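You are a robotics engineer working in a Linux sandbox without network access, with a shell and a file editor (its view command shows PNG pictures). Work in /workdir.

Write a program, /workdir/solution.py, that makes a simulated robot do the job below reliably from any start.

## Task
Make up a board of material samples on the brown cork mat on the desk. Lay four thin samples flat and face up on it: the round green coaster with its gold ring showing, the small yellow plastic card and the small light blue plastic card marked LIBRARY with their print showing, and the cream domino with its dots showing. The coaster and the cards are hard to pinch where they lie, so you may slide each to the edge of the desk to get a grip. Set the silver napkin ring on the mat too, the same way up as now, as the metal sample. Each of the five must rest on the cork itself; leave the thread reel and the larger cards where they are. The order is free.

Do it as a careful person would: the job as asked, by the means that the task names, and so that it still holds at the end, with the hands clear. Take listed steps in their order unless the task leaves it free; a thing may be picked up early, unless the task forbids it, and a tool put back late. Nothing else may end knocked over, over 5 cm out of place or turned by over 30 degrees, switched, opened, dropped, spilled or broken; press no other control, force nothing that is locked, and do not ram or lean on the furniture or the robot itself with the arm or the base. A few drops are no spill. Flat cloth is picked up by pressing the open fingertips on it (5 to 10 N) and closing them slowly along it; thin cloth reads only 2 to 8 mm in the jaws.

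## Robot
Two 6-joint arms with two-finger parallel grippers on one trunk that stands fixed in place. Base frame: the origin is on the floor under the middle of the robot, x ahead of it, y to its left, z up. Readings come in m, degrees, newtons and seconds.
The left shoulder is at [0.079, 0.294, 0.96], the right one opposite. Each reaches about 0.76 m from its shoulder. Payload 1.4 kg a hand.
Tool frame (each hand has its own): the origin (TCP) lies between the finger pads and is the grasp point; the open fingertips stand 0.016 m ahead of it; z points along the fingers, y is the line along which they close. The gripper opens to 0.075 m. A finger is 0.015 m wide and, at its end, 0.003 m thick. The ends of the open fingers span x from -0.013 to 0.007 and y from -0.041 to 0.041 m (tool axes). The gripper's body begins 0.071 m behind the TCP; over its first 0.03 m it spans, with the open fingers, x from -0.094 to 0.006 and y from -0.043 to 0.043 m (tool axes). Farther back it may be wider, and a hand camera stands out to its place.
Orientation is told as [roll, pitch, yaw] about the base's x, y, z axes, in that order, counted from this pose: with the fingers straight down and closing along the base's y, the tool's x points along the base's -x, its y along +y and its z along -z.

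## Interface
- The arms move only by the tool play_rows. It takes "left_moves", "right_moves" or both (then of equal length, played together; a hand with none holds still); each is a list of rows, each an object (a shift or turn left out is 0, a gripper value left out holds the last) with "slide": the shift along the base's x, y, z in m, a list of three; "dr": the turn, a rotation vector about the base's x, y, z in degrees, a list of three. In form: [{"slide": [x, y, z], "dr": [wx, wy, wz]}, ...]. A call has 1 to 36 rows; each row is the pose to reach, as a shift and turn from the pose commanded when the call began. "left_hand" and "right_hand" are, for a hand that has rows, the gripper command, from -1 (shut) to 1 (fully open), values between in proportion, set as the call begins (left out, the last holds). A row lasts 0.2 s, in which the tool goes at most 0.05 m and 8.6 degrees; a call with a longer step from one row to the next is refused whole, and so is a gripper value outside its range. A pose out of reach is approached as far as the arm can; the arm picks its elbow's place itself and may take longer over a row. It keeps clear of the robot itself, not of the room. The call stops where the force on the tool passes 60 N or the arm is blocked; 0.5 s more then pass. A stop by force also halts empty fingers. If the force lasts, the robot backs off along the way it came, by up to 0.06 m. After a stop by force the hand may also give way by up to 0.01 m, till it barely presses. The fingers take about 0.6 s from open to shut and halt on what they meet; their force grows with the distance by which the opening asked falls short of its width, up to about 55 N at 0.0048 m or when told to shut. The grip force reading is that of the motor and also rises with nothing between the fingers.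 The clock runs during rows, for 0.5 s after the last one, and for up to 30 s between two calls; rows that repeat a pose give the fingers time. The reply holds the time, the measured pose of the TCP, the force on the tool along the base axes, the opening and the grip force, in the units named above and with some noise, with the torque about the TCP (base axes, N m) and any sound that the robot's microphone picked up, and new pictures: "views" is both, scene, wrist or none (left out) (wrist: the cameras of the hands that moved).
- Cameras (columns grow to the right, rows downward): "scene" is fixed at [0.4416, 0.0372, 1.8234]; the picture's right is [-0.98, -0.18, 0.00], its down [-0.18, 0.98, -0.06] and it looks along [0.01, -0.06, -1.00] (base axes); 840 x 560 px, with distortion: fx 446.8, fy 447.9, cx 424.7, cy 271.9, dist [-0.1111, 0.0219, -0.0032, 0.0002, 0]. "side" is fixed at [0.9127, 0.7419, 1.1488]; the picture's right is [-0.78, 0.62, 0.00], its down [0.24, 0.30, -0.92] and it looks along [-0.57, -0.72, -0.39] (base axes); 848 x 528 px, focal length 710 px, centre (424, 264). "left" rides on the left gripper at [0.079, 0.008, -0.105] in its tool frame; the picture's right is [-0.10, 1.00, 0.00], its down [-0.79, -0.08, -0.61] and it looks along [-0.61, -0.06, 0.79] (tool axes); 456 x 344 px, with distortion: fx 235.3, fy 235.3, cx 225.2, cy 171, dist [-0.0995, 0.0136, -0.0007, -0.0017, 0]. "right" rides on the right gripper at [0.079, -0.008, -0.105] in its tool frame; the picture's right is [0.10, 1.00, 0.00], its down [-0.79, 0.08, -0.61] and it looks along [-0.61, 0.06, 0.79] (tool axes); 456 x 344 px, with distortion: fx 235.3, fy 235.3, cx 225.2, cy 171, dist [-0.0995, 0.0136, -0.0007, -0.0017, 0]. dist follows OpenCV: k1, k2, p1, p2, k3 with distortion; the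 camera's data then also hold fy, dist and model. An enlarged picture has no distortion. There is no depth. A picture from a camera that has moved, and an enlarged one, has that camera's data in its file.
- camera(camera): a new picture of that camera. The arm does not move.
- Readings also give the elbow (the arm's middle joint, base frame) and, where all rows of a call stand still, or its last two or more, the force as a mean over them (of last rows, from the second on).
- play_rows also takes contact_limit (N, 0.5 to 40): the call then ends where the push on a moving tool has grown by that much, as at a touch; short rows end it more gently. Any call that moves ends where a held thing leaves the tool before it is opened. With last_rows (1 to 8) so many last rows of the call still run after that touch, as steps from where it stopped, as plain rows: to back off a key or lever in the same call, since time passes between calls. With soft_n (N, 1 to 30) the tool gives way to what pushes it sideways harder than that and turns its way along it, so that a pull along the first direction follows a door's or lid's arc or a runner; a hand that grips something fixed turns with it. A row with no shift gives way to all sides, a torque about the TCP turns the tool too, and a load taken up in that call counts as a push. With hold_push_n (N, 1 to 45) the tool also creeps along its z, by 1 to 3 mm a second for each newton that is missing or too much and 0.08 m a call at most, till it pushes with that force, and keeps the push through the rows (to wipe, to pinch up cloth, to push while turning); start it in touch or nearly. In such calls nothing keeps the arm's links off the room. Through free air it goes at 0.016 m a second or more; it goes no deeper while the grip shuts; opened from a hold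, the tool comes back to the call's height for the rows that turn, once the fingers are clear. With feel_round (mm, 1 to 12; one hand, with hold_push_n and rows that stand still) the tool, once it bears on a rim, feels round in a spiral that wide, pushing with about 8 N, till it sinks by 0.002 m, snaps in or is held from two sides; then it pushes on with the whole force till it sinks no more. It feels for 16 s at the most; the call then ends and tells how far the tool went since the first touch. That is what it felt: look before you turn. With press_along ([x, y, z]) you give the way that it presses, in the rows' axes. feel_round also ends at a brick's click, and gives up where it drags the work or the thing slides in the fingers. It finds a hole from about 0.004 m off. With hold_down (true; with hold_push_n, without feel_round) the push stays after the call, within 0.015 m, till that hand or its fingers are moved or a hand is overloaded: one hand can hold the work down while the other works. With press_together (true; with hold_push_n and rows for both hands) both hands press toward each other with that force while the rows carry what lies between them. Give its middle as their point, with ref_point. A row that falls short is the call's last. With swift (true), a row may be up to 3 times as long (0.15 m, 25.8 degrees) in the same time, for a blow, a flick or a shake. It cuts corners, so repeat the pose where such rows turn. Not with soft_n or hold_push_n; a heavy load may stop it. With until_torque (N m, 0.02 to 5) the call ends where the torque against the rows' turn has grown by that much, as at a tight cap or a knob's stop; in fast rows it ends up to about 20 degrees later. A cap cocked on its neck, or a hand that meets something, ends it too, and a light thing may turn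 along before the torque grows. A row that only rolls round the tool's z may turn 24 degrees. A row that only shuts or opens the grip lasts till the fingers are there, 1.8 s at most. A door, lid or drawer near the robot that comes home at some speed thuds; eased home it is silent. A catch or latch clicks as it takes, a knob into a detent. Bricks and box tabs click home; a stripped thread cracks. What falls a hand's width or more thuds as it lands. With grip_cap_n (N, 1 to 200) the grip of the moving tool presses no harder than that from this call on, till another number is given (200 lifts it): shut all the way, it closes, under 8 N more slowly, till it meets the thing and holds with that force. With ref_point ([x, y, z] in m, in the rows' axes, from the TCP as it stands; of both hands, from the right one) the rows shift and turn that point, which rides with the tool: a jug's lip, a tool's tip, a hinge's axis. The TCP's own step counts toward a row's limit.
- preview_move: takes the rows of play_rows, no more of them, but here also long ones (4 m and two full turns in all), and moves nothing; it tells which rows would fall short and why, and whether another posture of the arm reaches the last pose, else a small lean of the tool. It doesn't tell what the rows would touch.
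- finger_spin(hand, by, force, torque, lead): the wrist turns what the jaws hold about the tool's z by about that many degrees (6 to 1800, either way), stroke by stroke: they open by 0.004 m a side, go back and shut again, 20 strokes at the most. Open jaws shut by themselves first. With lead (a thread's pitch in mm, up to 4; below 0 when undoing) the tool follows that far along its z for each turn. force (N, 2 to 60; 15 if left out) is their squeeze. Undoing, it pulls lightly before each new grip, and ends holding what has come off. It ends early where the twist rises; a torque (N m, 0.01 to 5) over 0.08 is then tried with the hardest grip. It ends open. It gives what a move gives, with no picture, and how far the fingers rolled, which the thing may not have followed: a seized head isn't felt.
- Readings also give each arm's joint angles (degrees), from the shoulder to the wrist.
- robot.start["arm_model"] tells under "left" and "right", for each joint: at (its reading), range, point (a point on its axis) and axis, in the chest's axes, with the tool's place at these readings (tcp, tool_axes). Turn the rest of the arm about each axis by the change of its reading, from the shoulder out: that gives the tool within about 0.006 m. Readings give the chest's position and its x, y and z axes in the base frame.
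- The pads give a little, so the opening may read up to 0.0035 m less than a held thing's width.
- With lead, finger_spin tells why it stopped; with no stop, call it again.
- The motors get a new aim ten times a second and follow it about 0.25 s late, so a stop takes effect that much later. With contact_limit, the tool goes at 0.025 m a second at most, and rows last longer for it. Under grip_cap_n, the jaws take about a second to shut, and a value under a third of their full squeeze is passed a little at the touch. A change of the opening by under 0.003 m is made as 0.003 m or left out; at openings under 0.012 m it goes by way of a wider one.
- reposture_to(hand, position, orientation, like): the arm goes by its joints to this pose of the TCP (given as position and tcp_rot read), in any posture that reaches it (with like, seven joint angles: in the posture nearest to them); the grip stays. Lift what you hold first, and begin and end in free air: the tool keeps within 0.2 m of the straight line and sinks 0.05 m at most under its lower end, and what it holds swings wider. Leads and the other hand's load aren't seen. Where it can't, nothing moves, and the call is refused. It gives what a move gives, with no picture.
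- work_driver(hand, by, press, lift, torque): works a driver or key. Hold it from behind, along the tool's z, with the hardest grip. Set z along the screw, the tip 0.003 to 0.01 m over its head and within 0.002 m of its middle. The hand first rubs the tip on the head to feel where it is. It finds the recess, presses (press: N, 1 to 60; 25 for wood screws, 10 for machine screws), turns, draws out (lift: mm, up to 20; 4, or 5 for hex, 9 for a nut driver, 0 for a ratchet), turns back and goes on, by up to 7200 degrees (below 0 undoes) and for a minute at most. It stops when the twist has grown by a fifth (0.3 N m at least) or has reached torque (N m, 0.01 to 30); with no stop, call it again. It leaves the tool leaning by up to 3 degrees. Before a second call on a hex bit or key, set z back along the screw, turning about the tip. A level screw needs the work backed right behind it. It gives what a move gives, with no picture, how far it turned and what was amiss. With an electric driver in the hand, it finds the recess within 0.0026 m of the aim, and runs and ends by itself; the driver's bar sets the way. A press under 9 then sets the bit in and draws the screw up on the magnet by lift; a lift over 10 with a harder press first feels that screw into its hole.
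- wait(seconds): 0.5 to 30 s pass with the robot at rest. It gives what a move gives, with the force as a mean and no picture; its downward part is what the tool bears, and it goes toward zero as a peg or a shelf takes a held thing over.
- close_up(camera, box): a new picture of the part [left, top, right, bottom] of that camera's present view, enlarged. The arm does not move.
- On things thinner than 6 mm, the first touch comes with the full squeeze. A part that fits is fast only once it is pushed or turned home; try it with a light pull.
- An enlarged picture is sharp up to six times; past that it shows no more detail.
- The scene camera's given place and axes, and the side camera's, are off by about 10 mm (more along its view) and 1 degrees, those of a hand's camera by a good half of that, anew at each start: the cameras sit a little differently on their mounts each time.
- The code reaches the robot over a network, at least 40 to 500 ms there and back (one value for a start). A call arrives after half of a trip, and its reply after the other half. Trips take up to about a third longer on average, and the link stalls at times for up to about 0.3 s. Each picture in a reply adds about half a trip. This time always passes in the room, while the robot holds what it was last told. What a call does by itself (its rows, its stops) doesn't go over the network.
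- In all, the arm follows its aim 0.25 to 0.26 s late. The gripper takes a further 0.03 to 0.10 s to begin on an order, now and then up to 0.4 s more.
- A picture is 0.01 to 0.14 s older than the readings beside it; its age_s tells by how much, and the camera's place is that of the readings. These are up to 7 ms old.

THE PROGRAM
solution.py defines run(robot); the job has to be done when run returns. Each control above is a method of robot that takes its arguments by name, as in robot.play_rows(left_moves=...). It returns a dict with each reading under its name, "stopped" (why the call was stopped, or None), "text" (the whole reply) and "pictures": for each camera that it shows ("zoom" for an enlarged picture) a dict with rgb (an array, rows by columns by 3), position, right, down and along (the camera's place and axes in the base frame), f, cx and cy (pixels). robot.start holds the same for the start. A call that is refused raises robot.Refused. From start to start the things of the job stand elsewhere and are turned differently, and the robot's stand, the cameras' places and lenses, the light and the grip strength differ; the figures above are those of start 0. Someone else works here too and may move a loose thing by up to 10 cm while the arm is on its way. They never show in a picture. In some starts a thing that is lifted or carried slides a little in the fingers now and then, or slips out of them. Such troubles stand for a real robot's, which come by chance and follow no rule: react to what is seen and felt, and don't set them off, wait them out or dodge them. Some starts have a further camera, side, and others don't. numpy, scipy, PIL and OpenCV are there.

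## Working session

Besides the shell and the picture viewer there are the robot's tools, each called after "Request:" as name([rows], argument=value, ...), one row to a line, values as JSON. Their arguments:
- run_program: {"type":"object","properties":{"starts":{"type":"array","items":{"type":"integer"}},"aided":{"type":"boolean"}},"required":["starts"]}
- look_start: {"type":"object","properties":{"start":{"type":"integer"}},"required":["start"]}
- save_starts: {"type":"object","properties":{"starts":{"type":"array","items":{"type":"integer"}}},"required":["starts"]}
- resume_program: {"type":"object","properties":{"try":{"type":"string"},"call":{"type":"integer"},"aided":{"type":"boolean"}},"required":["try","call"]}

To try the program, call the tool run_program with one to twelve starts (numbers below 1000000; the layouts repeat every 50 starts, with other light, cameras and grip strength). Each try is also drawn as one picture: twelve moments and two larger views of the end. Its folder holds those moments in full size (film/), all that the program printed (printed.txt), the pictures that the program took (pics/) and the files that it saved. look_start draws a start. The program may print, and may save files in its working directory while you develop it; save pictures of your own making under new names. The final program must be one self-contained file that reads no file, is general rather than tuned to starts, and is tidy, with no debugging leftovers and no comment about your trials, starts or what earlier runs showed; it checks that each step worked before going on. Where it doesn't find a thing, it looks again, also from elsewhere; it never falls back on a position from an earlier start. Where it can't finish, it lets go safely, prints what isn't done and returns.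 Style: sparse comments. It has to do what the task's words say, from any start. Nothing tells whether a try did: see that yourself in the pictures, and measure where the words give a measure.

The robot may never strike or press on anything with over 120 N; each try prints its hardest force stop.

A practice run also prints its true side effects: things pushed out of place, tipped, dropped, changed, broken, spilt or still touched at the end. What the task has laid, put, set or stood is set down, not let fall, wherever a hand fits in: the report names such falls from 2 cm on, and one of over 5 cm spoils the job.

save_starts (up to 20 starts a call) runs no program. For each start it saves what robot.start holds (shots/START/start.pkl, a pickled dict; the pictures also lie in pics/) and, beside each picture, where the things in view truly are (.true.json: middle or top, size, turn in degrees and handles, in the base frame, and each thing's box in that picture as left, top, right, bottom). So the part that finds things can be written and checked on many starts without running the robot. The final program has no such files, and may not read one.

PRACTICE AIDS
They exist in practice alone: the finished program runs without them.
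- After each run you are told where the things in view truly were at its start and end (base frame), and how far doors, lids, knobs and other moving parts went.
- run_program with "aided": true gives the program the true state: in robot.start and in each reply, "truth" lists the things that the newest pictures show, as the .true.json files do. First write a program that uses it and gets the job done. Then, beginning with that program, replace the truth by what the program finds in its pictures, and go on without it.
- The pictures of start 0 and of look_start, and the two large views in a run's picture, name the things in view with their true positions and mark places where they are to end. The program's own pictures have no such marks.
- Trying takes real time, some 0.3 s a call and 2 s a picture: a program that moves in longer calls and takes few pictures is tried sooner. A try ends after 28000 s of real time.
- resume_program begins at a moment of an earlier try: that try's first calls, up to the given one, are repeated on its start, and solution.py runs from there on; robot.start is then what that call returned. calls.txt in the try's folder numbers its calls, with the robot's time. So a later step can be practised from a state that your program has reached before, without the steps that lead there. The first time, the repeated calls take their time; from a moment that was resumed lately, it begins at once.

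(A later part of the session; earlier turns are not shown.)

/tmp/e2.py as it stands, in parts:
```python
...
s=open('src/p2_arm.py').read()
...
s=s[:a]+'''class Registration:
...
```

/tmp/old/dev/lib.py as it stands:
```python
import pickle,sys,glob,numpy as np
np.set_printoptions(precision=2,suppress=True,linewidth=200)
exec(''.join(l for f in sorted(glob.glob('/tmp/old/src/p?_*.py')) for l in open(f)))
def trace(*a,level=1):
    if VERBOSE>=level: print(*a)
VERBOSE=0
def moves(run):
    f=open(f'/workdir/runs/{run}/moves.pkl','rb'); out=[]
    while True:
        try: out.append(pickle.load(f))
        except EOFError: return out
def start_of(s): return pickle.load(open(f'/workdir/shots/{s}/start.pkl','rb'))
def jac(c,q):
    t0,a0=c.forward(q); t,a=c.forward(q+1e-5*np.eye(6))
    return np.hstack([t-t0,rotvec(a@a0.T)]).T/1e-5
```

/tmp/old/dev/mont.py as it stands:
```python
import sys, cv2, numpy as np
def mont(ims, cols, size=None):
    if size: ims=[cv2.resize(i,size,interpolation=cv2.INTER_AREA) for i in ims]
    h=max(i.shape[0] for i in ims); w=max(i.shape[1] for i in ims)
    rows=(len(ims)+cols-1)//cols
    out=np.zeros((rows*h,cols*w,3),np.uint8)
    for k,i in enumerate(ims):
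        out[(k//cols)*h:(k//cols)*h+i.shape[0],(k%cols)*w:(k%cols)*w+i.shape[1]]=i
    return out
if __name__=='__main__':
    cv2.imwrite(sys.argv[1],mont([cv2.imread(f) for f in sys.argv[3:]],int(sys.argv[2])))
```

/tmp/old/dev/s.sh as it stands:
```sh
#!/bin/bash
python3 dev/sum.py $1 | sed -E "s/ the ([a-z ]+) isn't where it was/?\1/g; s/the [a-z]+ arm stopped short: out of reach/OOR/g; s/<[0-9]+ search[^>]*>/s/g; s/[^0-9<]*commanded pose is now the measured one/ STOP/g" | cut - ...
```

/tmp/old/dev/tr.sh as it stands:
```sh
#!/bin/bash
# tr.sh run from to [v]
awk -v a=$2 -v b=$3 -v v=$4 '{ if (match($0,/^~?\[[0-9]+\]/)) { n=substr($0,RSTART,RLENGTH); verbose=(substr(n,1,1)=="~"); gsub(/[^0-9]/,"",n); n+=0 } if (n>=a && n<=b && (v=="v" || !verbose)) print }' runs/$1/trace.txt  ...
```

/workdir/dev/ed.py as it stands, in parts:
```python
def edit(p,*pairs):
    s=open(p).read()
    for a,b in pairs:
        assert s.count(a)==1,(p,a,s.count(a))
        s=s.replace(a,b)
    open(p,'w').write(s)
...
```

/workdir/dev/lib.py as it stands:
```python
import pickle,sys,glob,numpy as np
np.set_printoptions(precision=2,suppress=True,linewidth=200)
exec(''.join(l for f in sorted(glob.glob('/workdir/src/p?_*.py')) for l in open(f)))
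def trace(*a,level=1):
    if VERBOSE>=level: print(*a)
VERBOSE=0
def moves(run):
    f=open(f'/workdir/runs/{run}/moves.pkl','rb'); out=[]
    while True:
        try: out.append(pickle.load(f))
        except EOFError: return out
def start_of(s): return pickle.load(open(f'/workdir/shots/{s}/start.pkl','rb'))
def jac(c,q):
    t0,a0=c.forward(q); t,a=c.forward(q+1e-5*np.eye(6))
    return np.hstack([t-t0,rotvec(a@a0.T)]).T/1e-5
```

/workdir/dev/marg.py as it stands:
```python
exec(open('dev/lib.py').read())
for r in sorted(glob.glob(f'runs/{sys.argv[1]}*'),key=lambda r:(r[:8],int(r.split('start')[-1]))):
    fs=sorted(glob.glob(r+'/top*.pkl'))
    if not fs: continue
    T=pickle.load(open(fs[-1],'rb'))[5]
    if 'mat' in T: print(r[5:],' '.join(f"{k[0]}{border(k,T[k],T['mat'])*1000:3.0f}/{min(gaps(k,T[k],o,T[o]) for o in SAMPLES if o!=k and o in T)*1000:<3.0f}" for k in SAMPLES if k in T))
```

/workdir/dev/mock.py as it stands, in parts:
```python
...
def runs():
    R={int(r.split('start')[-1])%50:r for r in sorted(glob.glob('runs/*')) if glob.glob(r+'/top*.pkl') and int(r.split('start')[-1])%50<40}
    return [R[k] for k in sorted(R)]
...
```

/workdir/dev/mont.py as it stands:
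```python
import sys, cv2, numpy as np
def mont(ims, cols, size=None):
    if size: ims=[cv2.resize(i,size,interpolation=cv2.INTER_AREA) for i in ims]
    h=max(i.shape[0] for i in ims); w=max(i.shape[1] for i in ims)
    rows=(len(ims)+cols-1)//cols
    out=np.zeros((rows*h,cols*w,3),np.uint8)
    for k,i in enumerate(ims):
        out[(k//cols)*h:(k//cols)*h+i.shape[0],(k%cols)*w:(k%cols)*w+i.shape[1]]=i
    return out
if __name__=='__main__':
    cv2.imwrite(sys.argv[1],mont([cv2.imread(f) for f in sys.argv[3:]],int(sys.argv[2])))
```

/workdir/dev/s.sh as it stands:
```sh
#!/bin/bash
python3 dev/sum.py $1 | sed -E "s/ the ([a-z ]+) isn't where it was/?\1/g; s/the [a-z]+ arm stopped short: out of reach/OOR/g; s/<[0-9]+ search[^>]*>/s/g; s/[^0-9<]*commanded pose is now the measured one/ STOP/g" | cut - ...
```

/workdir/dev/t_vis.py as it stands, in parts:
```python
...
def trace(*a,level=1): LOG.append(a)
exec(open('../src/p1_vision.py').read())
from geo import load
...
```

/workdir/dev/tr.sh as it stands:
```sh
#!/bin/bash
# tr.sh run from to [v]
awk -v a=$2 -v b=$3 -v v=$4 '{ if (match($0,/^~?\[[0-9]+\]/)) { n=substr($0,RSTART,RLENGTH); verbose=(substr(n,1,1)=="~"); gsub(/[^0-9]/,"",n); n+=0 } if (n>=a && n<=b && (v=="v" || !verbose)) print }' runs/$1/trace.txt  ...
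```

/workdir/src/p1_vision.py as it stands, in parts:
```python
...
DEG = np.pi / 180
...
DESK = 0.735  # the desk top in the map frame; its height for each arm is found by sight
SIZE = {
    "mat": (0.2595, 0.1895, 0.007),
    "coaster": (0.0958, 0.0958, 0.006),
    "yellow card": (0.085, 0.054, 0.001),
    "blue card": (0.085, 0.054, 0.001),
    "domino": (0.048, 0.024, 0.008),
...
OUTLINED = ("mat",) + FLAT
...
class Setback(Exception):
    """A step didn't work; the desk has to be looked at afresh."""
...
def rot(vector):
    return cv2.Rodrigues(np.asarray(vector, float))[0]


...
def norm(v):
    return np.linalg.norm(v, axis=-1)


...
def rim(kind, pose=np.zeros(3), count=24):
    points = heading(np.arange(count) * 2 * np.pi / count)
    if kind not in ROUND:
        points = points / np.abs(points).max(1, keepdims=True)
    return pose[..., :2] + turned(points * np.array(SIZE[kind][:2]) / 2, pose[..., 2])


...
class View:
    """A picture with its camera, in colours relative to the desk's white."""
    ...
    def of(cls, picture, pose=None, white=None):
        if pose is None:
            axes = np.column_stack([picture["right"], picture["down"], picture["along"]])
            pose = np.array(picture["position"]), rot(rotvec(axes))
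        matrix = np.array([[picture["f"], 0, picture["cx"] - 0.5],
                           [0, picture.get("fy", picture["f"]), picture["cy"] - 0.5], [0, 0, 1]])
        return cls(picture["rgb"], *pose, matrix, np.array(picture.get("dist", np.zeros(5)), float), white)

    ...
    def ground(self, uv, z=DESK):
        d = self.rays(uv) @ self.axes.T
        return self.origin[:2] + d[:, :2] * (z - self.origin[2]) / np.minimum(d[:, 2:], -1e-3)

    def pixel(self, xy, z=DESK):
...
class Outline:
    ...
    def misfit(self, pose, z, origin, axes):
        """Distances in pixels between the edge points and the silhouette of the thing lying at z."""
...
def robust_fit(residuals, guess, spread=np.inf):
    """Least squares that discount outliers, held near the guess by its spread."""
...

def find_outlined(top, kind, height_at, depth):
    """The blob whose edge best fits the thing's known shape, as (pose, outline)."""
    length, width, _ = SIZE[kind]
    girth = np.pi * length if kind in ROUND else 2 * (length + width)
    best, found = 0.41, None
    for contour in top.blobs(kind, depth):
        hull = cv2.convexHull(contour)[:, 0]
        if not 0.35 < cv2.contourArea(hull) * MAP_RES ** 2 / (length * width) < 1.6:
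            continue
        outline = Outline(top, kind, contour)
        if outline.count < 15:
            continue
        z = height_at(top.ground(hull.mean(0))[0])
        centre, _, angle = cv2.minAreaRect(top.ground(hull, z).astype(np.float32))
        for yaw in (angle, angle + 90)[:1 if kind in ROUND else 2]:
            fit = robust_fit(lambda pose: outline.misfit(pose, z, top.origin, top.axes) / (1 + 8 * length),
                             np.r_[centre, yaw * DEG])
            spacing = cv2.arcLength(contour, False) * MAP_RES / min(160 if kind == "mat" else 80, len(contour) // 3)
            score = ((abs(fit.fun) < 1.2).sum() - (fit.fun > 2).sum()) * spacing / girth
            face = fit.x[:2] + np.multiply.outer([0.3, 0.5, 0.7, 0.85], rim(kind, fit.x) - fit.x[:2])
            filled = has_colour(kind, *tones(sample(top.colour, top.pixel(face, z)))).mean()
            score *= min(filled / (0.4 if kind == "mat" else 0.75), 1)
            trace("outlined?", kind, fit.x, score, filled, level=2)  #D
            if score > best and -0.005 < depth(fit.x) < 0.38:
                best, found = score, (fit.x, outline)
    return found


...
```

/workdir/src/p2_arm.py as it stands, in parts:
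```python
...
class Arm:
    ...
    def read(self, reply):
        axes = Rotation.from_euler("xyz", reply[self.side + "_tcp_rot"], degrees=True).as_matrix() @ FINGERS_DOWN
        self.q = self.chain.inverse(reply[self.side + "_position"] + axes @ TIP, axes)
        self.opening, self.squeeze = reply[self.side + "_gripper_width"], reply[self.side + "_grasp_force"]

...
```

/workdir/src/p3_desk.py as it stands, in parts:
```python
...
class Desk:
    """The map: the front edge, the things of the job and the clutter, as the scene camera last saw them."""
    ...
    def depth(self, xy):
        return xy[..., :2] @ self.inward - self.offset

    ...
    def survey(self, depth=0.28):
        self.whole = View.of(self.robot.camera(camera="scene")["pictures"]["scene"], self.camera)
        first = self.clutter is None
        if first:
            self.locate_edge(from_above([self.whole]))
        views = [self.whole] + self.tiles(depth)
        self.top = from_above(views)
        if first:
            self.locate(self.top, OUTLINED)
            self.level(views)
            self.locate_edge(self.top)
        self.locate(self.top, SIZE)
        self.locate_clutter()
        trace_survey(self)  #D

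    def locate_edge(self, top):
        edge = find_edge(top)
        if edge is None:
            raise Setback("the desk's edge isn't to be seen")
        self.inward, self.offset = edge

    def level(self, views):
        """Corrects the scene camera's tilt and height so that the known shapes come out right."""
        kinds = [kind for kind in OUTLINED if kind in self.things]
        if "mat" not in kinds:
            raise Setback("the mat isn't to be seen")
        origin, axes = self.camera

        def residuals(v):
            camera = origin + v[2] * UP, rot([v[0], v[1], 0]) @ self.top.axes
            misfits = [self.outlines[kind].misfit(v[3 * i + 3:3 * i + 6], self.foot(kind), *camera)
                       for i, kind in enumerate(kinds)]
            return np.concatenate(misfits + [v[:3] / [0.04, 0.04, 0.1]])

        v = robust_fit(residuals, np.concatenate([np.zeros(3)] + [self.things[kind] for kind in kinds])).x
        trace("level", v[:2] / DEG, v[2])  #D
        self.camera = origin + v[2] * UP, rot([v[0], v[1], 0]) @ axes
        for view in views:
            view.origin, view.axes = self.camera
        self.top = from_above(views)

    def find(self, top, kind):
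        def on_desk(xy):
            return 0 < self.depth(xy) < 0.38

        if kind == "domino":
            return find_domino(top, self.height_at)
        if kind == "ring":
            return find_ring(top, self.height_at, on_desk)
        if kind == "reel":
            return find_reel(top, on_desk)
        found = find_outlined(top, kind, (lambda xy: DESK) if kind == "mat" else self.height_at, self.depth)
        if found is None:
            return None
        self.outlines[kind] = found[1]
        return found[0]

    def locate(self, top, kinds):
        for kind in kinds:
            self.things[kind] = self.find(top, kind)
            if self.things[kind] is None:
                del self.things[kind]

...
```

```bash
cd /workdir && ls runs/021_start88/pics | head -14 | tr '\n' ' '; dev/tr.sh 021_start88 0 6 v | cut -c1-200; dev/s.sh 021 | head -11 | cut -c1-250; python3 dev/marg.py 021 | head -11; python3 dev/mont.py view/a.png 2 runs/021_start88/pics/001_scene.png runs/021_start88/pics/003_zoom.png
```

```text
000_left.json 000_left.png 000_right.json 000_right.png 000_scene.json 000_scene.png 000_side.json 000_side.png 004_scene.json 004_scene.png 005_zoom.json 005_zoom.png 006_zoom.json 006_zoom.png ~[0] travel left [ 49.38 -91.1 99.26 71.87 -0.76 4.32] arch 0.0 False
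~[1] play left 4.5 [0.2303 0.4991 0.9289] w 0.075 0.1 F [0.7, -0.2, -0.1]
~[1] travel right [-49.39 -91.08 99.26 71.85 0.76 -4.33] arch 0.0 False
~[2] play right 7.3 [ 0.2304 -0.4988 0.9289] w 0.075 0.1 F [1.9, -1.4, -1.0]
~[3] edge score 0.9536
75 [258] cpu 51.94 n=5 border=12 gap=15 sC pC sY sY pY sB sB sB pB gD gR
76 [257] cpu 50.52 n=5 border=12 gap=16 sC pC sY <110 ?yellow card> sY pY sB pB gD gR
78 [267] cpu 49.99 n=5 border=14 gap=18 sC pC sY pY sB sB pB gD <213 ?domino> gD gR
79 [267] cpu 61.96 n=5 border=12 gap=7 sC <56 ?coaster> sC pC <80 ?coaster> pC sY <116 ?yellow card> sY pY sB sB pB gD gR
80 [242] cpu 45.3 n=5 border=3 gap=21 sC pC sY pY sB pB gD gR
81 [263] cpu 55.29 n=5 border=14 gap=14 sC pC sY pY sB pB <177  the blue card didn't get to the mat> sB pB gD gR
83 [236] cpu 49.9 n=5 border=8 gap=18 sC <63 ?coaster> sC pC sY pY sB pB gD gR
84 [254] cpu 50.97 n=5 border=2 gap=18 sC pC sY sY pY sB pB gD <205 ?domino> gD gR
85 [277] cpu 54.2 n=5 border=8 gap=18 sC pC sY sY pY sB sB pB gD gR
86 [301] cpu 68.87 n=5 border=13 gap=18 <61 NO STEP coaster right 0.0> sY sY sY pY <115 ?yellow card> pY <147 NO STEP coaster right 0.0> sB pB <190 NO STEP coaster right 0.0> <190 NO STEP coaster right -inf> sC <216 NO STEP coaster right 0.0> <216 NO
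87 [249] cpu 51.45 n=5 border=10 gap=17 sC pC sY sY sY pY sB pB gD gR
021_start75 c 11/20  y 20/15  b 15/15  d 20/17  r 25/17 
021_start76 c 16/15  y 16/19  b 13/15  d 29/21  r 17/17 
021_start78 c 16/23  y 24/30  b 15/18  d 15/26  r 23/18 
021_start79 c 14/7   y 12/7   b 19/14  d 15/13  r 20/30 
021_start80 c  3/21  y 10/23  b 21/26  d 20/21  r 16/23 
021_start81 c 18/14  y 18/19  b 22/19  d 14/14  r 17/20 
021_start83 c  8/19  y  9/19  b 27/30  d 27/22  r 23/24 
021_start84 c 16/18  y  3/18  b 22/22  d 20/18  r 33/25 
021_start85 c  9/19  y 36/18  b 12/18  d 26/25  r 20/24 
021_start86 c 18/24  y 16/19  b 13/19  d 18/26  r 31/24 
021_start87 c 10/17  y 15/19  b 25/20  d 24/18  r 18/17 Traceback (most recent call last):
  File "/workdir/dev/sum.py", line 13, in <module>
    s=[l for l in L if ' survey ' in l][-1]
      ~~~~~~~~~~~~~~~~~~~~~~~~~~~~~~~~~^^^^
IndexError: list index out of range
[ WARN:0@0.007] global loadsave.cpp:275 findDecoder imread_('runs/021_start88/pics/001_scene.png'): can't open/read file: check file path/integrity
[ WARN:0@0.007] global loadsave.cpp:275 findDecoder imread_('runs/021_start88/pics/003_zoom.png'): can't open/read file: check file path/integrity
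Traceback (most recent call last):
  File "/workdir/dev/mont.py", line 11, in <module>
    cv2.imwrite(sys.argv[1],mont([cv2.imread(f) for f in sys.argv[3:]],int(sys.argv[2])))
                            ~~~~^^^^^^^^^^^^^^^^^^^^^^^^^^^^^^^^^^^^^^^^^^^^^^^^^^^^^^^^
  File "/workdir/dev/mont.py", line 4, in mont
    h=max(i.shape[0] for i in ims); w=max(i.shape[1] for i in ims)
  File "/workdir/dev/mont.py", line 4, in <genexpr>
    h=max(i.shape[0] for i in ims); w=max(i.shape[1] for i in ims)
          ^^^^^^^
AttributeError: 'NoneType' object has no attribute 'shape'
```

View /workdir/view/a.png

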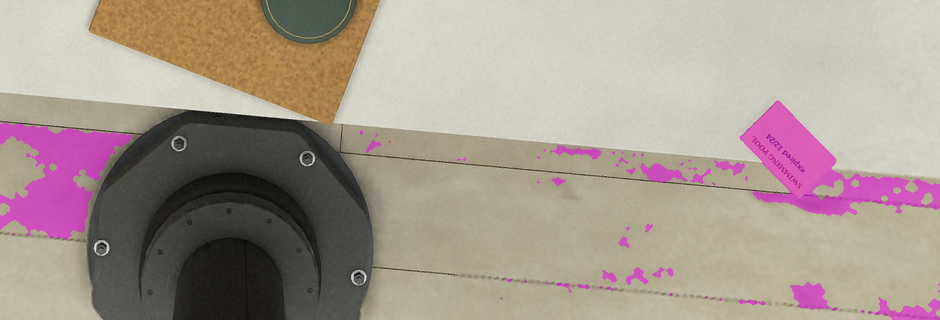

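```bash
cd /workdir && python3 dev/mont.py view/a.png 2 runs/021_start88/pics/004_scene.png runs/021_start88/pics/006_zoom.png; dev/tr.sh 021_start88 4 8 v | cut -c1-200; cat runs/021_start88/pics/004_scene.json
```

```text
~[7] outlined? mat [0.5765 0.0744 0.0272] -0.3502 0.8542
~[7] outlined? mat [0.61 0.08 1.6 ] -0.0198 1.0
~[7] outlined? coaster [ 0.56 -0.2 1.57] 0.1242 1.0
~[7] outlined? yellow card [ 0.55 -0.41 1.07] -0.3424 0.6667
~[7] outlined? yellow card [ 0.54 -0.42 2.64] 0.8803 0.9167
~[7] outlined? blue card [0.4826 0.2692 0.0559] 0.3692 0.7708
~[7] outlined? blue card [0.48 0.25 1.62] -0.2524 0.5521
[7] SETBACK the mat isn't to be seen
~[8] edge score 0.9535
{"position": [0.7358, -0.2553, 1.7858], "right": [0.6277, 0.7785, 0.0], "down": [0.721, -0.5813, -0.3771], "along": [-0.2936, 0.2367, -0.9262], "f": 576.3, "cx": 424.7, "cy": 271.9, "fy": 577.7, "dist": [-0.1111, 0.0219, -0.0032, 0.0002, 0], "model": "radial", "age_s": 0.029}
```

View /workdir/view/a.png

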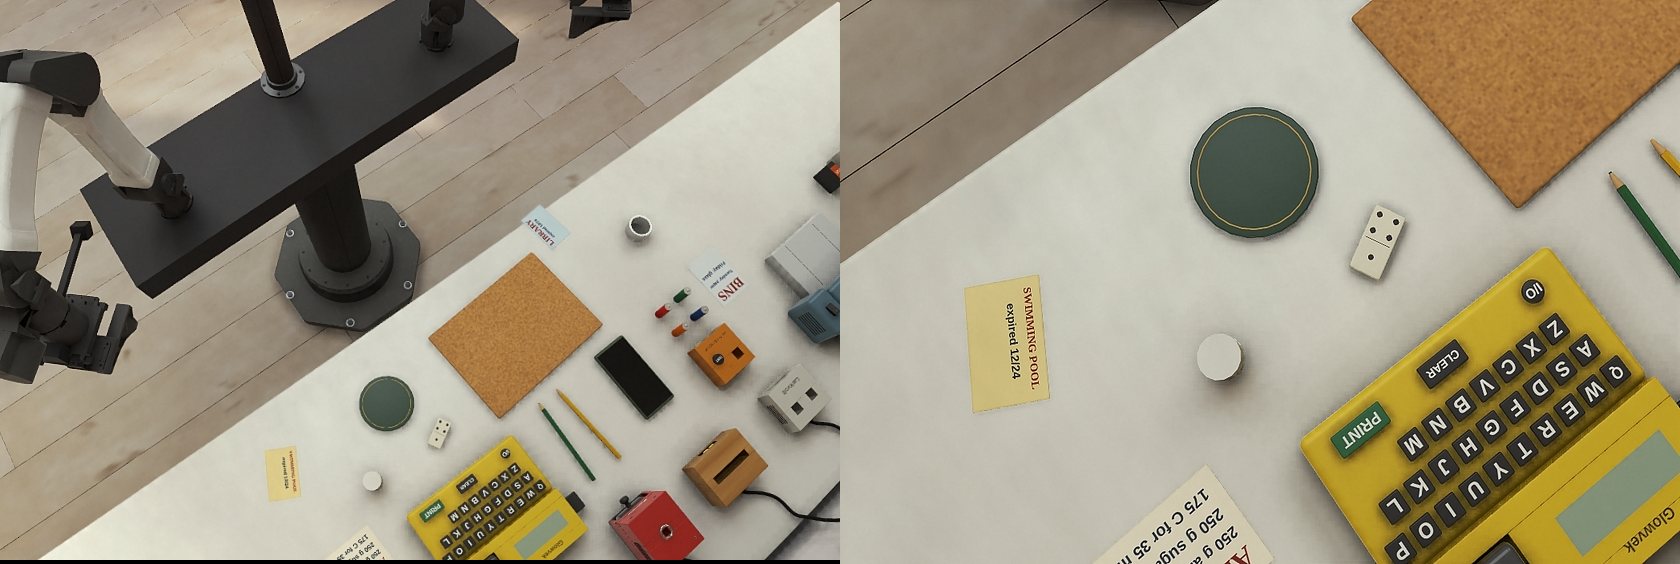

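```bash
cd /workdir && python3 - <<'E'
exec(open('dev/ed.py').read())
edit('src/p1_vision.py',('''def find_outlined(top, kind, height_at, depth):
    """The blob whose edge best fits the thing's known shape, as (pose, outline)."""
    length, width, _ = SIZE[kind]
''','''def find_outlined(top, kind, height_at, depth, leeway):
    """The blob whose edge best fits the thing's known shape, as (pose, outline); its height may be off by leeway."""
    length, width, _ = SIZE[kind]
    tolerance = (1 + 8 * length) * (1 + 10 * leeway)
'''),
("""            fit = robust_fit(lambda pose: outline.misfit(pose, z, top.origin, top.axes) / (1 + 8 * length),
                             np.r_[centre, yaw * DEG])
""","""            fit = robust_fit(lambda v: outline.misfit(v[:3], v[3], top.origin, top.axes) / tolerance,
                             np.r_[centre, yaw * DEG, z], [np.inf] * 3 + [leeway])
            pose = np.r_[top.ground(top.pixel(fit.x[:2], fit.x[3]), z)[0], fit.x[2]]
"""),
("""            face = fit.x[:2] + np.multiply.outer([0.3, 0.5, 0.7, 0.85], rim(kind, fit.x) - fit.x[:2])
""","""            face = pose[:2] + np.multiply.outer([0.3, 0.5, 0.7, 0.85], rim(kind, pose) - pose[:2])
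"""),
("""            if score > best and -0.005 < depth(fit.x) < 0.38:
                best, found = score, (fit.x, outline)
""","""            if score > best and -0.005 < depth(pose) < 0.38 and abs(fit.x[3] - z) < 0.15:
                best, found = score, (pose, outline)
"""))
edit('src/p3_desk.py',("""        if first:
            self.locate(self.top, OUTLINED)
            self.level(views)
            self.locate_edge(self.top)
""","""        for leeway in (0.05, 0.005) if first else ():
            self.locate(self.top, OUTLINED, leeway)
            self.level(views)
            self.locate_edge(self.top)
"""),
("""        if "mat" not in kinds:
            raise Setback("the mat isn't to be seen")
""","""        if not kinds:
            raise Setback("neither the mat nor a flat sample is to be seen")
"""),
("def find(self, top, kind):","def find(self, top, kind, leeway):"),
("""        found = find_outlined(top, kind, (lambda xy: DESK) if kind == "mat" else self.height_at, self.depth)""",
"""        found = find_outlined(top, kind, (lambda xy: DESK) if kind == "mat" else self.height_at, self.depth, leeway)"""),
("""    def locate(self, top, kinds):
        for kind in kinds:
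            self.things[kind] = self.find(top, kind)""","""    def locate(self, top, kinds, leeway=0.001):
        for kind in kinds:
            self.things[kind] = self.find(top, kind, leeway)"""))
E
cat > dev/t_lev.py <<'E'
# first survey on saved pictures with a perturbed scene camera:  t_lev.py gain runs...
exec(open('dev/lib.py').read()); import json,time
gain=float(sys.argv[1]); T=[]
def trace(*a,level=1):
    if a[0]=='level': T.append(np.r_[a[1],a[2]*1000].round(1))
def trace_survey(d): pass
def load(p):
    P=json.load(open(p[:-3]+'json')); P['rgb']=cv2.imread(p)[...,::-1].copy(); return P
for run in sorted(r for a in sys.argv[2:] for r in glob.glob(f'runs/{a}*')):
    F=[p for p in sorted(glob.glob(run+'/pics/*.png')) if '/000_' not in p]; k=1
    while 'zoom' in F[k]: k+=1
    P=[load(p) for p in F[:k]]; R=np.random.default_rng(int(run.split('start')[-1])+int(gain*1000)); T.clear()
    A=np.column_stack([P[0][x] for x in('right','down','along')]); e=R.normal(0,1,6)*gain
    P[0]['position']=P[0]['position']+A@(e[:3]*[0.01,0.01,0.02]); A=rot(e[3:]*DEG)@A
    P[0]['right'],P[0]['down'],P[0]['along']=A.T
    class Rb:
        start={'pictures':{'scene':P[0]}}
        def camera(s,camera): return s.start
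    d=Desk(Rb()); d.tiles=lambda depth:[View.of(p,d.camera,d.whole.white) for p in P[1:]]; t=time.time()
    try: d.survey()
    except Setback as x: print(run[5:],'SETBACK',x,e); continue
    msg=''
    if glob.glob(run+'/top*.pkl'):
        _,_,_,_,_,ref,inw,off,_=pickle.load(open(sorted(glob.glob(run+'/top*.pkl'))[0],'rb')); K=[k for k in ref if k in d.things]
        a,b=(np.array([x[k][:2] for k in K]) for x in(ref,d.things)); msg=f'dist {abs(norm(a[:,None]-a)-norm(b[:,None]-b)).max()*1000:.1f} depth {abs(a@inw-off-d.depth(b)).max()*1000:.1f} shift {norm(a-b).max()*1000:.0f}'
    print(run[5:],[k for k in SIZE if k not in d.things],msg,*T,f'{time.time()-t:.0f}s',flush=True)
E
(python3 dev/t_lev.py 0 021 020 > /tmp/l1.txt 2>&1 & python3 dev/t_lev.py 2 021 020 > /tmp/l2.txt 2>&1; wait); cat /tmp/l1.txt /tmp/l2.txt
```

```text
020_start36 ['mat', 'coaster', 'blue card', 'domino'] dist 447.5 depth 87.6 shift 462 [-0.1  0.1 15.5] [ 0.   0.  -0.1] 9s
020_start61 SETBACK neither the mat nor a flat sample is to be seen [-0. -0.  0. -0. -0.  0.]
020_start66 ['mat', 'coaster', 'blue card'] dist 60.9 depth 52.7 shift 80 [-0.8 -0.5 15.7] [-0.3 -0.4 -1.7] 9s
020_start67 ['mat', 'blue card'] dist 286.1 depth 207.8 shift 347 [-0.  -0.2  0.7] [-0.1  0.  -0.6] 9s
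020_start68 SETBACK neither the mat nor a flat sample is to be seen [0. 0. 0. 0. 0. 0.]
020_start69 SETBACK neither the mat nor a flat sample is to be seen [ 0.  0.  0. -0. -0.  0.]
020_start71 SETBACK neither the mat nor a flat sample is to be seen [ 0.  0. -0. -0.  0.  0.]
020_start72 SETBACK the desk's edge isn't to be seen [-0. -0.  0. -0. -0. -0.]
020_start73 SETBACK the desk's edge isn't to be seen [-0.  0. -0.  0.  0. -0.]
020_start74 SETBACK neither the mat nor a flat sample is to be seen [ 0.  0.  0. -0. -0. -0.]
020_start77 SETBACK neither the mat nor a flat sample is to be seen [ 0. -0.  0. -0.  0. -0.]
020_start82 SETBACK neither the mat nor a flat sample is to be seen [ 0.  0.  0. -0. -0. -0.]
021_start75 SETBACK neither the mat nor a flat sample is to be seen [-0.  0.  0.  0.  0.  0.]
021_start76 SETBACK the desk's edge isn't to be seen [-0.  0.  0.  0.  0. -0.]
021_start78 ['mat', 'coaster', 'yellow card'] dist 387.4 depth 110.7 shift 629 [ 0.1  0.6 -0.2] [0.  0.7 1. ] 9s
021_start79 SETBACK neither the mat nor a flat sample is to be seen [ 0. -0.  0. -0.  0.  0.]
021_start80 SETBACK neither the mat nor a flat sample is to be seen [ 0. -0. -0. -0. -0.  0.]
021_start81 SETBACK neither the mat nor a flat sample is to be seen [ 0.  0. -0.  0.  0.  0.]
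021_start83 ['mat', 'coaster', 'blue card', 'domino', 'ring'] dist 0.2 depth 0.2 shift 5 [ 0.4 -0.3  4. ] [ 0.2 -0.1  1. ] 9s
021_start84 SETBACK the desk's edge isn't to be seen [-0. -0. -0.  0. -0. -0.]
021_start85 SETBACK neither the mat nor a flat sample is to be seen [ 0. -0. -0. -0. -0.  0.]
021_start86 SETBACK neither the mat nor a flat sample is to be seen [-0. -0.  0.  0. -0.  0.]
021_start87 ['mat', 'coaster', 'yellow card', 'domino'] dist 409.6 depth 47.9 shift 445 [ 0.3  0.  -9.7] [ 0.3 -0.  -0.1] 9s
021_start88 []  [ -0.1  -0.4 -43.8] [ 0.   0.  -0.5] 8s
020_start36 ['mat', 'coaster', 'blue card', 'domino'] dist 298.7 depth 4.6 shift 314 [-0.1  0.4 16.6] [-0.1  0.3 -0.1] 9s
020_start61 SETBACK neither the mat nor a flat sample is to be seen [-1.02 -1.38  0.83  3.16 -0.02 -0.53]
020_start66 ['mat', 'coaster', 'blue card'] dist 63.6 depth 49.0 shift 111 [-0.7 -2.9 32.4] [-0.4 -0.3 -1.8] 9s
020_start67 ['mat', 'blue card'] dist 286.6 depth 207.3 shift 348 [ -0.2  -0.  -33.7] [-0.1 -0.1 -0.5] 10s
020_start68 SETBACK neither the mat nor a flat sample is to be seen [ 0.34 -0.19 -0.88 -0.71 -1.42 -2.64]
020_start69 SETBACK neither the mat nor a flat sample is to be seen [-2.49 -1.66  1.83 -0.91  0.88 -1.72]
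020_start71 SETBACK neither the mat nor a flat sample is to be seen [-0.78  0.82  0.11 -0.72  1.02 -0.24]
020_start72 SETBACK neither the mat nor a flat sample is to be seen [-1.67 -1.02 -2.34 -2.07  0.05 -2.12]
020_start73 SETBACK the desk's edge isn't to be seen [ 1.8   2.26  0.54 -0.01 -0.19 -4.59]
020_start74 SETBACK neither the mat nor a flat sample is to be seen [ 1.23  1.9  -3.6  -1.99  2.26 -2.22]
020_start77 SETBACK neither the mat nor a flat sample is to be seen [-2.63 -3.98  2.2   4.01  1.78  2.92]
020_start82 SETBACK neither the mat nor a flat sample is to be seen [-2.38  2.3  -0.93 -0.53  3.58  0.46]
021_start75 SETBACK neither the mat nor a flat sample is to be seen [-0.15 -0.28 -2.22  2.32  1.59  6.45]
021_start76 SETBACK the desk's edge isn't to be seen [-0.22  3.54 -0.09  1.82 -0.91 -1.56]
021_start78 ['mat', 'coaster', 'yellow card', 'domino'] dist 389.1 depth 52.8 shift 403 [-0.1  0.2  9.2] [-0.2  0.2  0.7] 9s
021_start79 SETBACK neither the mat nor a flat sample is to be seen [ 0.91 -1.49 -1.14 -2.68 -1.47  1.39]
021_start80 SETBACK neither the mat nor a flat sample is to be seen [-2.77 -0.55 -0.6  -0.58  0.72 -3.1 ]
021_start81 SETBACK neither the mat nor a flat sample is to be seen [ 1.82  1.61 -0.85  0.34 -0.89 -3.7 ]
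021_start83 ['mat', 'coaster', 'blue card', 'domino', 'ring'] dist 0.2 depth 0.3 shift 7 [ 3.5  0.  39.4] [0.5 0.2 3.3] 9s
021_start84 SETBACK the desk's edge isn't to be seen [-2.63 -0.43 -0.88  4.65  0.7   0.89]
021_start85 SETBACK neither the mat nor a flat sample is to be seen [-2.65  2.74 -0.09 -2.32 -0.05  1.88]
021_start86 SETBACK neither the mat nor a flat sample is to be seen [-1.94 -1.23  2.05 -1.17  0.34  2.81]
021_start87 ['mat', 'coaster', 'yellow card', 'domino'] dist 410.6 depth 48.3 shift 450 [ 0.3 -0.   1. ] [ 0.3 -0.   0.7] 10s
021_start88 []  [ -0.3  -0.5 -89.3] [ 0.1  0.1 -1. ] 9s
```

```bash
cd /workdir && ls runs/021_start80/pics/*.png | sed 's/.*\///' | head -30 | tr '\n' ' '; head -12 runs/021_start80/calls.txt; cat runs/021_start80/pics/004_scene.json; echo; cat runs/021_start80/pics/000_scene.json
```

```text
000_left.png 000_right.png 000_scene.png 000_side.png 004_scene.png 005_zoom.png 006_zoom.png 007_zoom.png 008_zoom.png 009_zoom.png 012_zoom.png 013_left.png 015_zoom.png 016_left.png 019_zoom.png 020_left.png 024_left.png 027_left.png 030_left.png 033_left.png 035_left.png 038_scene.png 039_zoom.png 040_zoom.png 041_zoom.png 042_zoom.png 043_zoom.png 046_zoom.png 047_right.png 050_zoom.png 1 3.7 s play_rows
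2 6.3 s play_rows
3 6.4 s camera
4 8.6 s close_up
5 8.7 s close_up
6 8.9 s close_up
7 9.1 s close_up
8 9.2 s close_up
9 17.1 s play_rows
10 17.1 s close_up
11 17.3 s camera
12 21.7 s play_rows
{"position": [0.568, 0.1419, 1.7972], "right": [-0.451, 0.8925, 0.0], "down": [0.8727, 0.4409, -0.2097], "along": [-0.1872, -0.0946, -0.9778], "f": 602.4, "cx": 424.7, "cy": 271.9, "fy": 603.8, "dist": [-0.1111, 0.0219, -0.0032, 0.0002, 0], "model": "radial", "age_s": 0.127}
{"position": [0.568, 0.1419, 1.7972], "right": [-0.451, 0.8925, 0.0], "down": [0.8727, 0.4409, -0.2097], "along": [-0.1872, -0.0946, -0.9778], "f": 602.4, "cx": 424.7, "cy": 271.9, "fy": 603.8, "dist": [-0.1111, 0.0219, -0.0032, 0.0002, 0], "model": "radial", "age_s": 0.121}
```

```bash
cd /workdir && sed -i "s/while 'zoom' in F\[k\]: k+=1/while 'zoom' in F[k] and cv2.imread(F[k]).shape[1]==840: k+=1/" dev/t_lev.py && (python3 dev/t_lev.py 0 021 020 > /tmp/l1.txt 2>&1 & python3 dev/t_lev.py 2 021 020 > /tmp/l2.txt 2>&1; wait); cat /tmp/l1.txt /tmp/l2.txt
```

```text
020_start36 [] dist 1.0 depth 0.6 shift 1 [ 0.6  0.1 15.8] [-0. -0.  0.] 8s
020_start61 [] dist 0.6 depth 0.7 shift 2 [ 0.7 -0.2  0.1] [ 0.   0.  -0.1] 8s
020_start66 [] dist 1.5 depth 0.1 shift 2 [-1.  -0.5  9.8] [ 0.   0.  -0.1] 9s
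020_start67 [] dist 0.5 depth 0.8 shift 1 [1.4 0.9 0.6] [-0.  0.  0.] 8s
020_start68 [] dist 1.0 depth 1.1 shift 1 [ 0.9  0.5 -3.1] [-0.   0.  -0.1] 9s
020_start69 [] dist 0.9 depth 0.7 shift 1 [ 0.2 -0.1 -9.8] [ 0.  -0.  -0.1] 8s
020_start71 [] dist 0.4 depth 0.4 shift 2 [-0.5  0.5 19.4] [-0.1  0.  -0.3] 8s
020_start72 [] dist 0.4 depth 0.6 shift 1 [-0.5  0.6  1. ] [-0.  -0.   0.2] 8s
020_start73 [] dist 0.7 depth 0.6 shift 2 [ 0.3 -1.   1.5] [ 0.  -0.  -0.1] 8s
020_start74 [] dist 1.0 depth 0.2 shift 1 [ 1.  -0.2 13.4] [-0.  -0.   0.2] 8s
020_start77 [] dist 1.1 depth 1.2 shift 1 [  0.3   0.2 -13.4] [0. 0. 0.] 8s
020_start82 [] dist 1.0 depth 0.9 shift 2 [ 0.1  0.3 -0.8] [ 0.  -0.  -0.1] 8s
021_start75 [] dist 1.0 depth 0.8 shift 1 [-0.3  0.1 -0.9] [-0. -0.  0.] 8s
021_start76 [] dist 1.5 depth 0.3 shift 1 [-0.5 -0.1 -3.4] [-0.   0.   0.1] 9s
021_start78 [] dist 1.1 depth 0.7 shift 1 [ 0.   0.6 -1.9] [-0.  -0.  -0.1] 9s
021_start79 [] dist 1.0 depth 0.6 shift 1 [ 0.5 -0.4  0. ] [-0.  -0.  -0.1] 8s
021_start80 [] dist 0.9 depth 1.0 shift 2 [  1.    0.1 -15.9] [ 0.   0.1 -0.2] 9s
021_start81 [] dist 1.2 depth 0.3 shift 1 [ -0.2   0.5 -22.3] [ 0.   0.  -0.3] 9s
021_start83 [] dist 1.1 depth 0.5 shift 1 [ 0.7 -0.2  4.8] [ 0.  0. -0.] 9s
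021_start84 [] dist 1.0 depth 0.3 shift 2 [-0.  -0.7  4.6] [ 0.  -0.1 -0.1] 8s
021_start85 [] dist 1.0 depth 0.2 shift 1 [-0.5 -0.2 -1.2] [ 0.  -0.  -0.1] 9s
021_start86 [] dist 1.5 depth 0.2 shift 2 [ 1.   1.7 10.8] [ 0.   0.  -0.1] 9s
021_start87 [] dist 0.3 depth 0.3 shift 0 [-1.4 -0.4 -5.7] [-0. -0. -0.] 8s
021_start88 []  [ -0.1  -0.4 -43.8] [ 0.   0.  -0.5] 9s
020_start36 [] dist 0.7 depth 0.3 shift 47 [ 1.4  2.2 19.3] [ 0.   0.  -0.1] 8s
020_start61 [] dist 1.2 depth 1.2 shift 21 [-2.4 -0.2 15. ] [-0.   0.1  0.1] 8s
020_start66 [] dist 0.8 depth 0.4 shift 27 [-1.3 -3.  24.3] [-0.  -0.   0.2] 9s
020_start67 [] dist 0.4 depth 0.1 shift 70 [  1.2   1.1 -34.4] [-0.  0. -0.] 8s
020_start68 [] dist 1.1 depth 0.4 shift 27 [  1.6   1.9 -20.3] [ 0.   0.  -0.2] 8s
020_start69 [] dist 1.3 depth 1.2 shift 43 [ 1.  -1.  19.3] [ 0.  -0.  -0.2] 8s
020_start71 [] dist 1.0 depth 0.5 shift 9 [ 0.2 -0.5 23.8] [-0.1  0.  -0.4] 8s
020_start72 [] dist 0.6 depth 0.7 shift 21 [  1.5   0.5 -46.5] [ 0.  -0.  -0.2] 8s
020_start73 [] dist 1.4 depth 0.7 shift 59 [ 0.2 -0.8 14.5] [0. 0. 0.] 9s
020_start74 [] dist 1.7 depth 1.1 shift 45 [  2.8  -2.5 -55. ] [ 0.1 -0.1 -0.5] 8s
020_start77 [] dist 0.9 depth 0.7 shift 68 [-3.6 -1.7 17.7] [-0.1  0.  -0.2] 8s
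020_start82 [] dist 0.9 depth 0.7 shift 41 [  0.6  -3.3 -15.9] [ 0.   0.  -0.1] 8s
021_start75 [] dist 0.8 depth 0.8 shift 37 [ -2.5  -1.6 -45.1] [ 0.   0.  -0.1] 8s
021_start76 [] dist 0.3 depth 0.7 shift 44 [-2.3  0.8 -2.4] [-0.   0.1  0.1] 9s
021_start78 [] dist 1.0 depth 0.4 shift 65 [-2.4 -1.  10. ] [-0.  -0.  -0.1] 9s
021_start79 [] dist 1.2 depth 0.6 shift 24 [  3.2   1.1 -24.1] [0.  0.1 0.2] 8s
021_start80 [] dist 0.8 depth 0.8 shift 33 [  1.6  -0.6 -28.9] [ 0.1 -0.1  0.1] 9s
021_start81 [] dist 1.9 depth 1.4 shift 54 [ -0.5   1.4 -33.2] [ 0.  -0.  -0.1] 8s
021_start83 [] dist 1.0 depth 0.7 shift 17 [ 4.6  0.7 46.3] [-0.   0.   0.1] 9s
021_start84 [] dist 1.5 depth 1.0 shift 26 [ -4.6  -1.5 -13.4] [-0.  -0.1  0.1] 8s
021_start85 [] dist 1.9 depth 0.7 shift 51 [ 1.8 -0.1 -1.2] [ 0. -0. -0.] 9s
021_start86 [] dist 0.8 depth 0.8 shift 49 [ 2.1  1.4 47.5] [-0.   0.  -0.2] 8s
021_start87 [] dist 3.6 depth 4.5 shift 20 [-1.3 -0.7  6. ] [-0.  -0.1 -0.3] 8s
021_start88 []  [ -0.3  -0.5 -89.3] [ 0.1  0.1 -1. ] 9s
```

```bash
cd /workdir && echo 80; dev/tr.sh 021_start80 80 112 | grep -E "PINCH|SET|follow coaster|lowered|survey|pinched" | cut -c1-200; echo 84; dev/tr.sh 021_start84 130 165 | grep -E "PINCH|SET|follow yellow|lowered|survey|pinched" | cut -c1-200; echo 81;  dev/tr.sh 021_start81 160 188 | grep -v "sight" | cut -c1-200; echo 79; dev/tr.sh 021_start79 78 90 | cut -c1-200; echo 86;  dev/tr.sh 021_start86 186 260 | grep -E "PINCH|SLIDE|SET|NO STEP|pinched" | cut -c1-200
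```

```text
80
[83] survey [0.9946 0.1033] 0.3933 mat:0.499,0.162,108 coaster:0.426,-0.114,-0 yellow card:0.511,-0.344,55 blue card:0.414,0.407,180 domino:0.631,-0.115,-18 ring:0.520,0.415,0 reel:0.635,-0.189,0
[83] PINCH coaster right depth 0.0183 bite 0.0244 10.0 0.7062 [ 55.21 -24.79 96.81 -20.07 -76.85 -42.56]
[85] follow coaster 43 0.9535 [-0.4301 0.1254 0. -0.1709]
[89] pinched 0.0051 58.9 [-0.16 -0.89 2.78]
[94] follow coaster 18 1.0 [ 0.57 -2.39 0. -1.48]
[94] SET coaster [0.55 0.11 1.11] 54.0 [ 44.75 -29.88 74.38 -11.92 -6.58 -87.24]
[99] lowered [ 0.6462 0.2871 -0.2215]
[108] survey [0.9946 0.1033] 0.3933 mat:0.499,0.162,108 yellow card:0.511,-0.344,55 blue card:0.414,0.407,180 domino:0.631,-0.115,-18 ring:0.520,0.415,0 reel:0.635,-0.189,0 coaster:0.560,0.117,45
84
[130] follow yellow card 59 1.0 [-0.46 -0.17 -0.41 -1.59]
[137] survey [0.9991 0.0428] 0.4021 mat:0.476,0.105,91 yellow card:0.425,-0.185,172 blue card:0.471,0.429,13 domino:0.551,-0.206,-148 ring:0.534,0.325,0 reel:0.630,-0.214,0 coaster:0.448,0.039,0
[137] PINCH yellow card right depth 0.0148 bite 0.0264 10.0 0.722 [ 48.47 -24.06 111.06 -45.2 -73.04 -49.51]
[139] follow yellow card 34 0.9706 [ 0.3572 -0.1156 -0.132 -0.3204]
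[143] pinched 0.0 54.5 [-0.11 -0.1 1.05]
[148] follow yellow card 39 1.0 [-1.04 -0.65 -0.14 -0.39]
[148] SET yellow card [0.43 0.17 4.69] 54.0 [ 50.11 -39.22 98.74 -29.11 16.44 -99.11]
[152] lowered [-0.074 -0.4104 -0.459 ]
[160] survey [0.9991 0.0428] 0.4021 mat:0.476,0.105,91 blue card:0.471,0.429,13 domino:0.551,-0.206,-148 ring:0.534,0.325,0 reel:0.630,-0.214,0 coaster:0.448,0.039,0 yellow card:0.411,0.148,89
81
[162] survey [ 0.9974 -0.0725] 0.4038 mat:0.520,0.026,102 blue card:0.457,0.466,170 domino:0.612,-0.276,-161 ring:0.465,0.232,0 reel:0.598,-0.379,0 coaster:0.559,-0.031,53 yellow card:0.463,0.077,95
[162] PINCH blue card left depth 0.018 bite 0.0219 15.0 0.6821 [ 47.77 -24.45 115.61 -68.54 -50.6 -73.05]
[164] follow blue card 58 1.0 [ 0.6555 0.2492 -0.1436 -0.5779]
[164] there? blue card [0.6555 0.2492]
[165] reached [0.3948 0.4706 0.734 ] miss [-0.72 0.46 1.45]
[166] reached [0.4354 0.467 0.7328] miss [ 0.0943 -0.2619 0.237 ]
[168] pinched 0.0054 50.6 [ -0.39 0.68 -17.28]
[173] follow mat 132 1.0 [ 0.0934 -0.0249 -0.0118 0.1414]
[173] there? mat [ 0.0934 -0.0249]
[175] carries? 38.0 38.6 None
[176] carries? 38.0 38.6 None
[177] carries? 38.0 38.6 None
[177] SETBACK the blue card didn't get to the mat
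[182] survey [ 0.9974 -0.0725] 0.4038 mat:0.520,0.026,102 domino:0.612,-0.276,-161 ring:0.465,0.232,0 reel:0.598,-0.379,0 coaster:0.559,-0.031,63 yellow card:0.463,0.077,95 blue card:0.504,0.507,170
[182] SLIDE blue card left [0.5043 0.5069 0.4591 0.5102] [-9.93 60. 0. ] 1.27 0.0426
[184] follow blue card 53 1.0 [-0.2118 -0.0613 0.0465 0.1853]
[184] there? blue card [-0.2118 -0.0613]
[185] reached [0.5574 0.5054 0.7459] miss [-0.24 1.33 0.89]
[187] pressed [-1. 1.84 1.43]
[188] follow blue card 51 1.0 [-0.66 -0.37 0.07 -2.1 ]
[188] there? blue card [-0.6564 -0.3711]
79
[78] survey [0.9994 0.0339] 0.4808 mat:0.615,0.136,96 coaster:0.495,-0.078,90 yellow card:0.617,-0.244,4 blue card:0.554,0.479,73 domino:0.635,-0.156,-18 ring:0.714,0.347,0 reel:0.710,-0.218,0
[78] PINCH coaster right depth 0.0111 bite 0.0279 10.0 0.848 [ 55.74 -17.57 71.68 16.9 -79.61 -12.62]
[80] sight: nothing
[80] follow coaster 43 1.0 [13.58 -1.13 0. 4.36]
[80] there? coaster [13.58 -1.13]
[80] SETBACK the coaster isn't where it was
[85] survey [0.9994 0.0339] 0.4808 mat:0.615,0.136,96 coaster:0.495,-0.078,90 yellow card:0.617,-0.244,4 blue card:0.554,0.479,73 domino:0.635,-0.156,-18 ring:0.714,0.347,0 reel:0.710,-0.218,0
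[85] PINCH coaster right depth 0.0111 bite 0.0279 10.0 0.848 [ 55.74 -17.57 71.68 16.9 -79.61 -12.62]
[87] sight right [('mat', 67, 1.0), ('coaster', 46, 0.91), ('yellow card', 20, 0.9)] [-11.56 -1.09 -5.63] [-0.1078 0.3589 0.6434]
[87] follow coaster 46 1.0 [ 3.97 -1.06 0. -1.79]
[87] there? coaster [ 3.97 -1.06]
[88] reached [ 0.4381 -0.046 0.7359] miss [ 0.6212 -0.4451 0.4072]
[89] reached [ 0.4779 -0.0681 0.7364] miss [0.6245 0.4005 0.9002]
86
[190] NO STEP coaster right 0.0
[190] NO STEP coaster right -inf
[190] SLIDE coaster left [ 0.5493 -0.1644 0.3614 -0.1458] [-60. 35. 90.] -2.18 0.0
[216] NO STEP coaster right 0.0
[216] NO STEP coaster right -inf
[216] SLIDE coaster left [ 0.366 -0.146 0.3614 -0.1456] [-7.5 40. 0. ] 0.9113 0.0479
[236] NO STEP coaster right 0.0
[236] NO STEP coaster right -inf
[236] PINCH coaster left depth 0.0163 bite 0.0239 40.0 0.4569 [ -56.09 -37.35 101.64 -19.84 20.04 -110.05]
[242] pinched 0.005 57.4 [ 0.73 2.7 -0.65]
[246] SET coaster [0.5 0.12 1.56] 54.0 [ -8.54 -45.17 116.65 -38.2 -18.04 -80.87]
```

```bash
cd /workdir && cat dev/rel.py; python3 dev/rel.py 021 2>&1 | tail -45
```

```text
import sys,re,glob,numpy as np
np.set_printoptions(precision=0,suppress=True,linewidth=200)
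def nums(s): return np.array([float(x) for x in re.findall(r'-?\d+\.?\d*',s)])
exec(open('/workdir/dev/lib.py').read()); np.set_printoptions(precision=0)
N={'coaster':'coaster','yellow card':'expired card','blue card':'expired card','domino':'domino','ring':'napkin ring'}
for d in sorted(sum((glob.glob(f'/workdir/runs/{a}_start*') for a in sys.argv[1:]),[]),key=lambda d:int(d.split('start')[-1])):
    L=[l for l in open(d+'/trace.txt') if not l.startswith('~')]; M={m['n']:m for m in moves(d.split('/')[-1])}; c={s:Chain(start_of(0),s) for s in ('left','right')}
    out=[]
    for i,l in enumerate(L):
        m=re.match(r'\[(\d+)\] SET ([a-z ]+) \[(.*?)\] ([\d.]+)',l)
        if not m: continue
        j=next(k for k in range(i,len(L)) if ' survey ' in L[k])
        mv=M[int(m[1])+1]; f=forward(c[mv['side']].forward(mv['q'])[1])[:2]; B=np.array([f,turned(f,np.pi/2)])
        T=[nums(x.split(N[m[2]])[1]) for x in L[i:j] if 'TRUE '+N[m[2]] in x]
        e=re.search(m[2]+r':([-\d.]+),([-\d.]+)',L[j])
        if not e: continue
        err=B@(np.array([float(e[1]),float(e[2])])-nums(m[3])[:2])*1000
        s=f"{m[2][0]}{err[0]:+.0f}{err[1]:+.0f}"
        t=[x for x in T if x[4]>24]
        if t and m[2] in FLAT: s+=f"({(B@(T[-1]-t[-1])[:2])[0]*1000:+.0f} h{(t[-1]-T[-1])[2]*1000:.0f} r{(T[-1]-t[-1])[3]:.0f})"
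        out.append(s)
    print(d.split('start')[-1],' '.join(out))
75 c-7+3 y-0-1 b-0+2 d+5+1 r-3+1
76 c-0-6 y-5-7 b+1+6 d+5-1 r-2+0
78 c+10+1 y+5+2 b-2+2 d+6+4 r+1+0
79 c-1+2 y-16+1 b-8-5 d+8+1 r-4+0
80 c+12-0 y-2+0 b-2+6 d+3+0 r-8-1
81 c-4+1 y-3-3 b-10-3 d+0+5 r-0+3
83 c+10-1 y-4+2 b-6-1 d+3-0 r-3+0
84 c-2-1 y-27+10 b-2+1 d+5+4 r-3+1
85 c-1+2 y+1-1 b-2-0 d+7+1 r-2-3
86 y-6-0 b-0-5 c+3+2 d+8-2 r-1+3
87 c+8+1 y+1-2 b-3-3 d-3+1 r-2-1
88 
```

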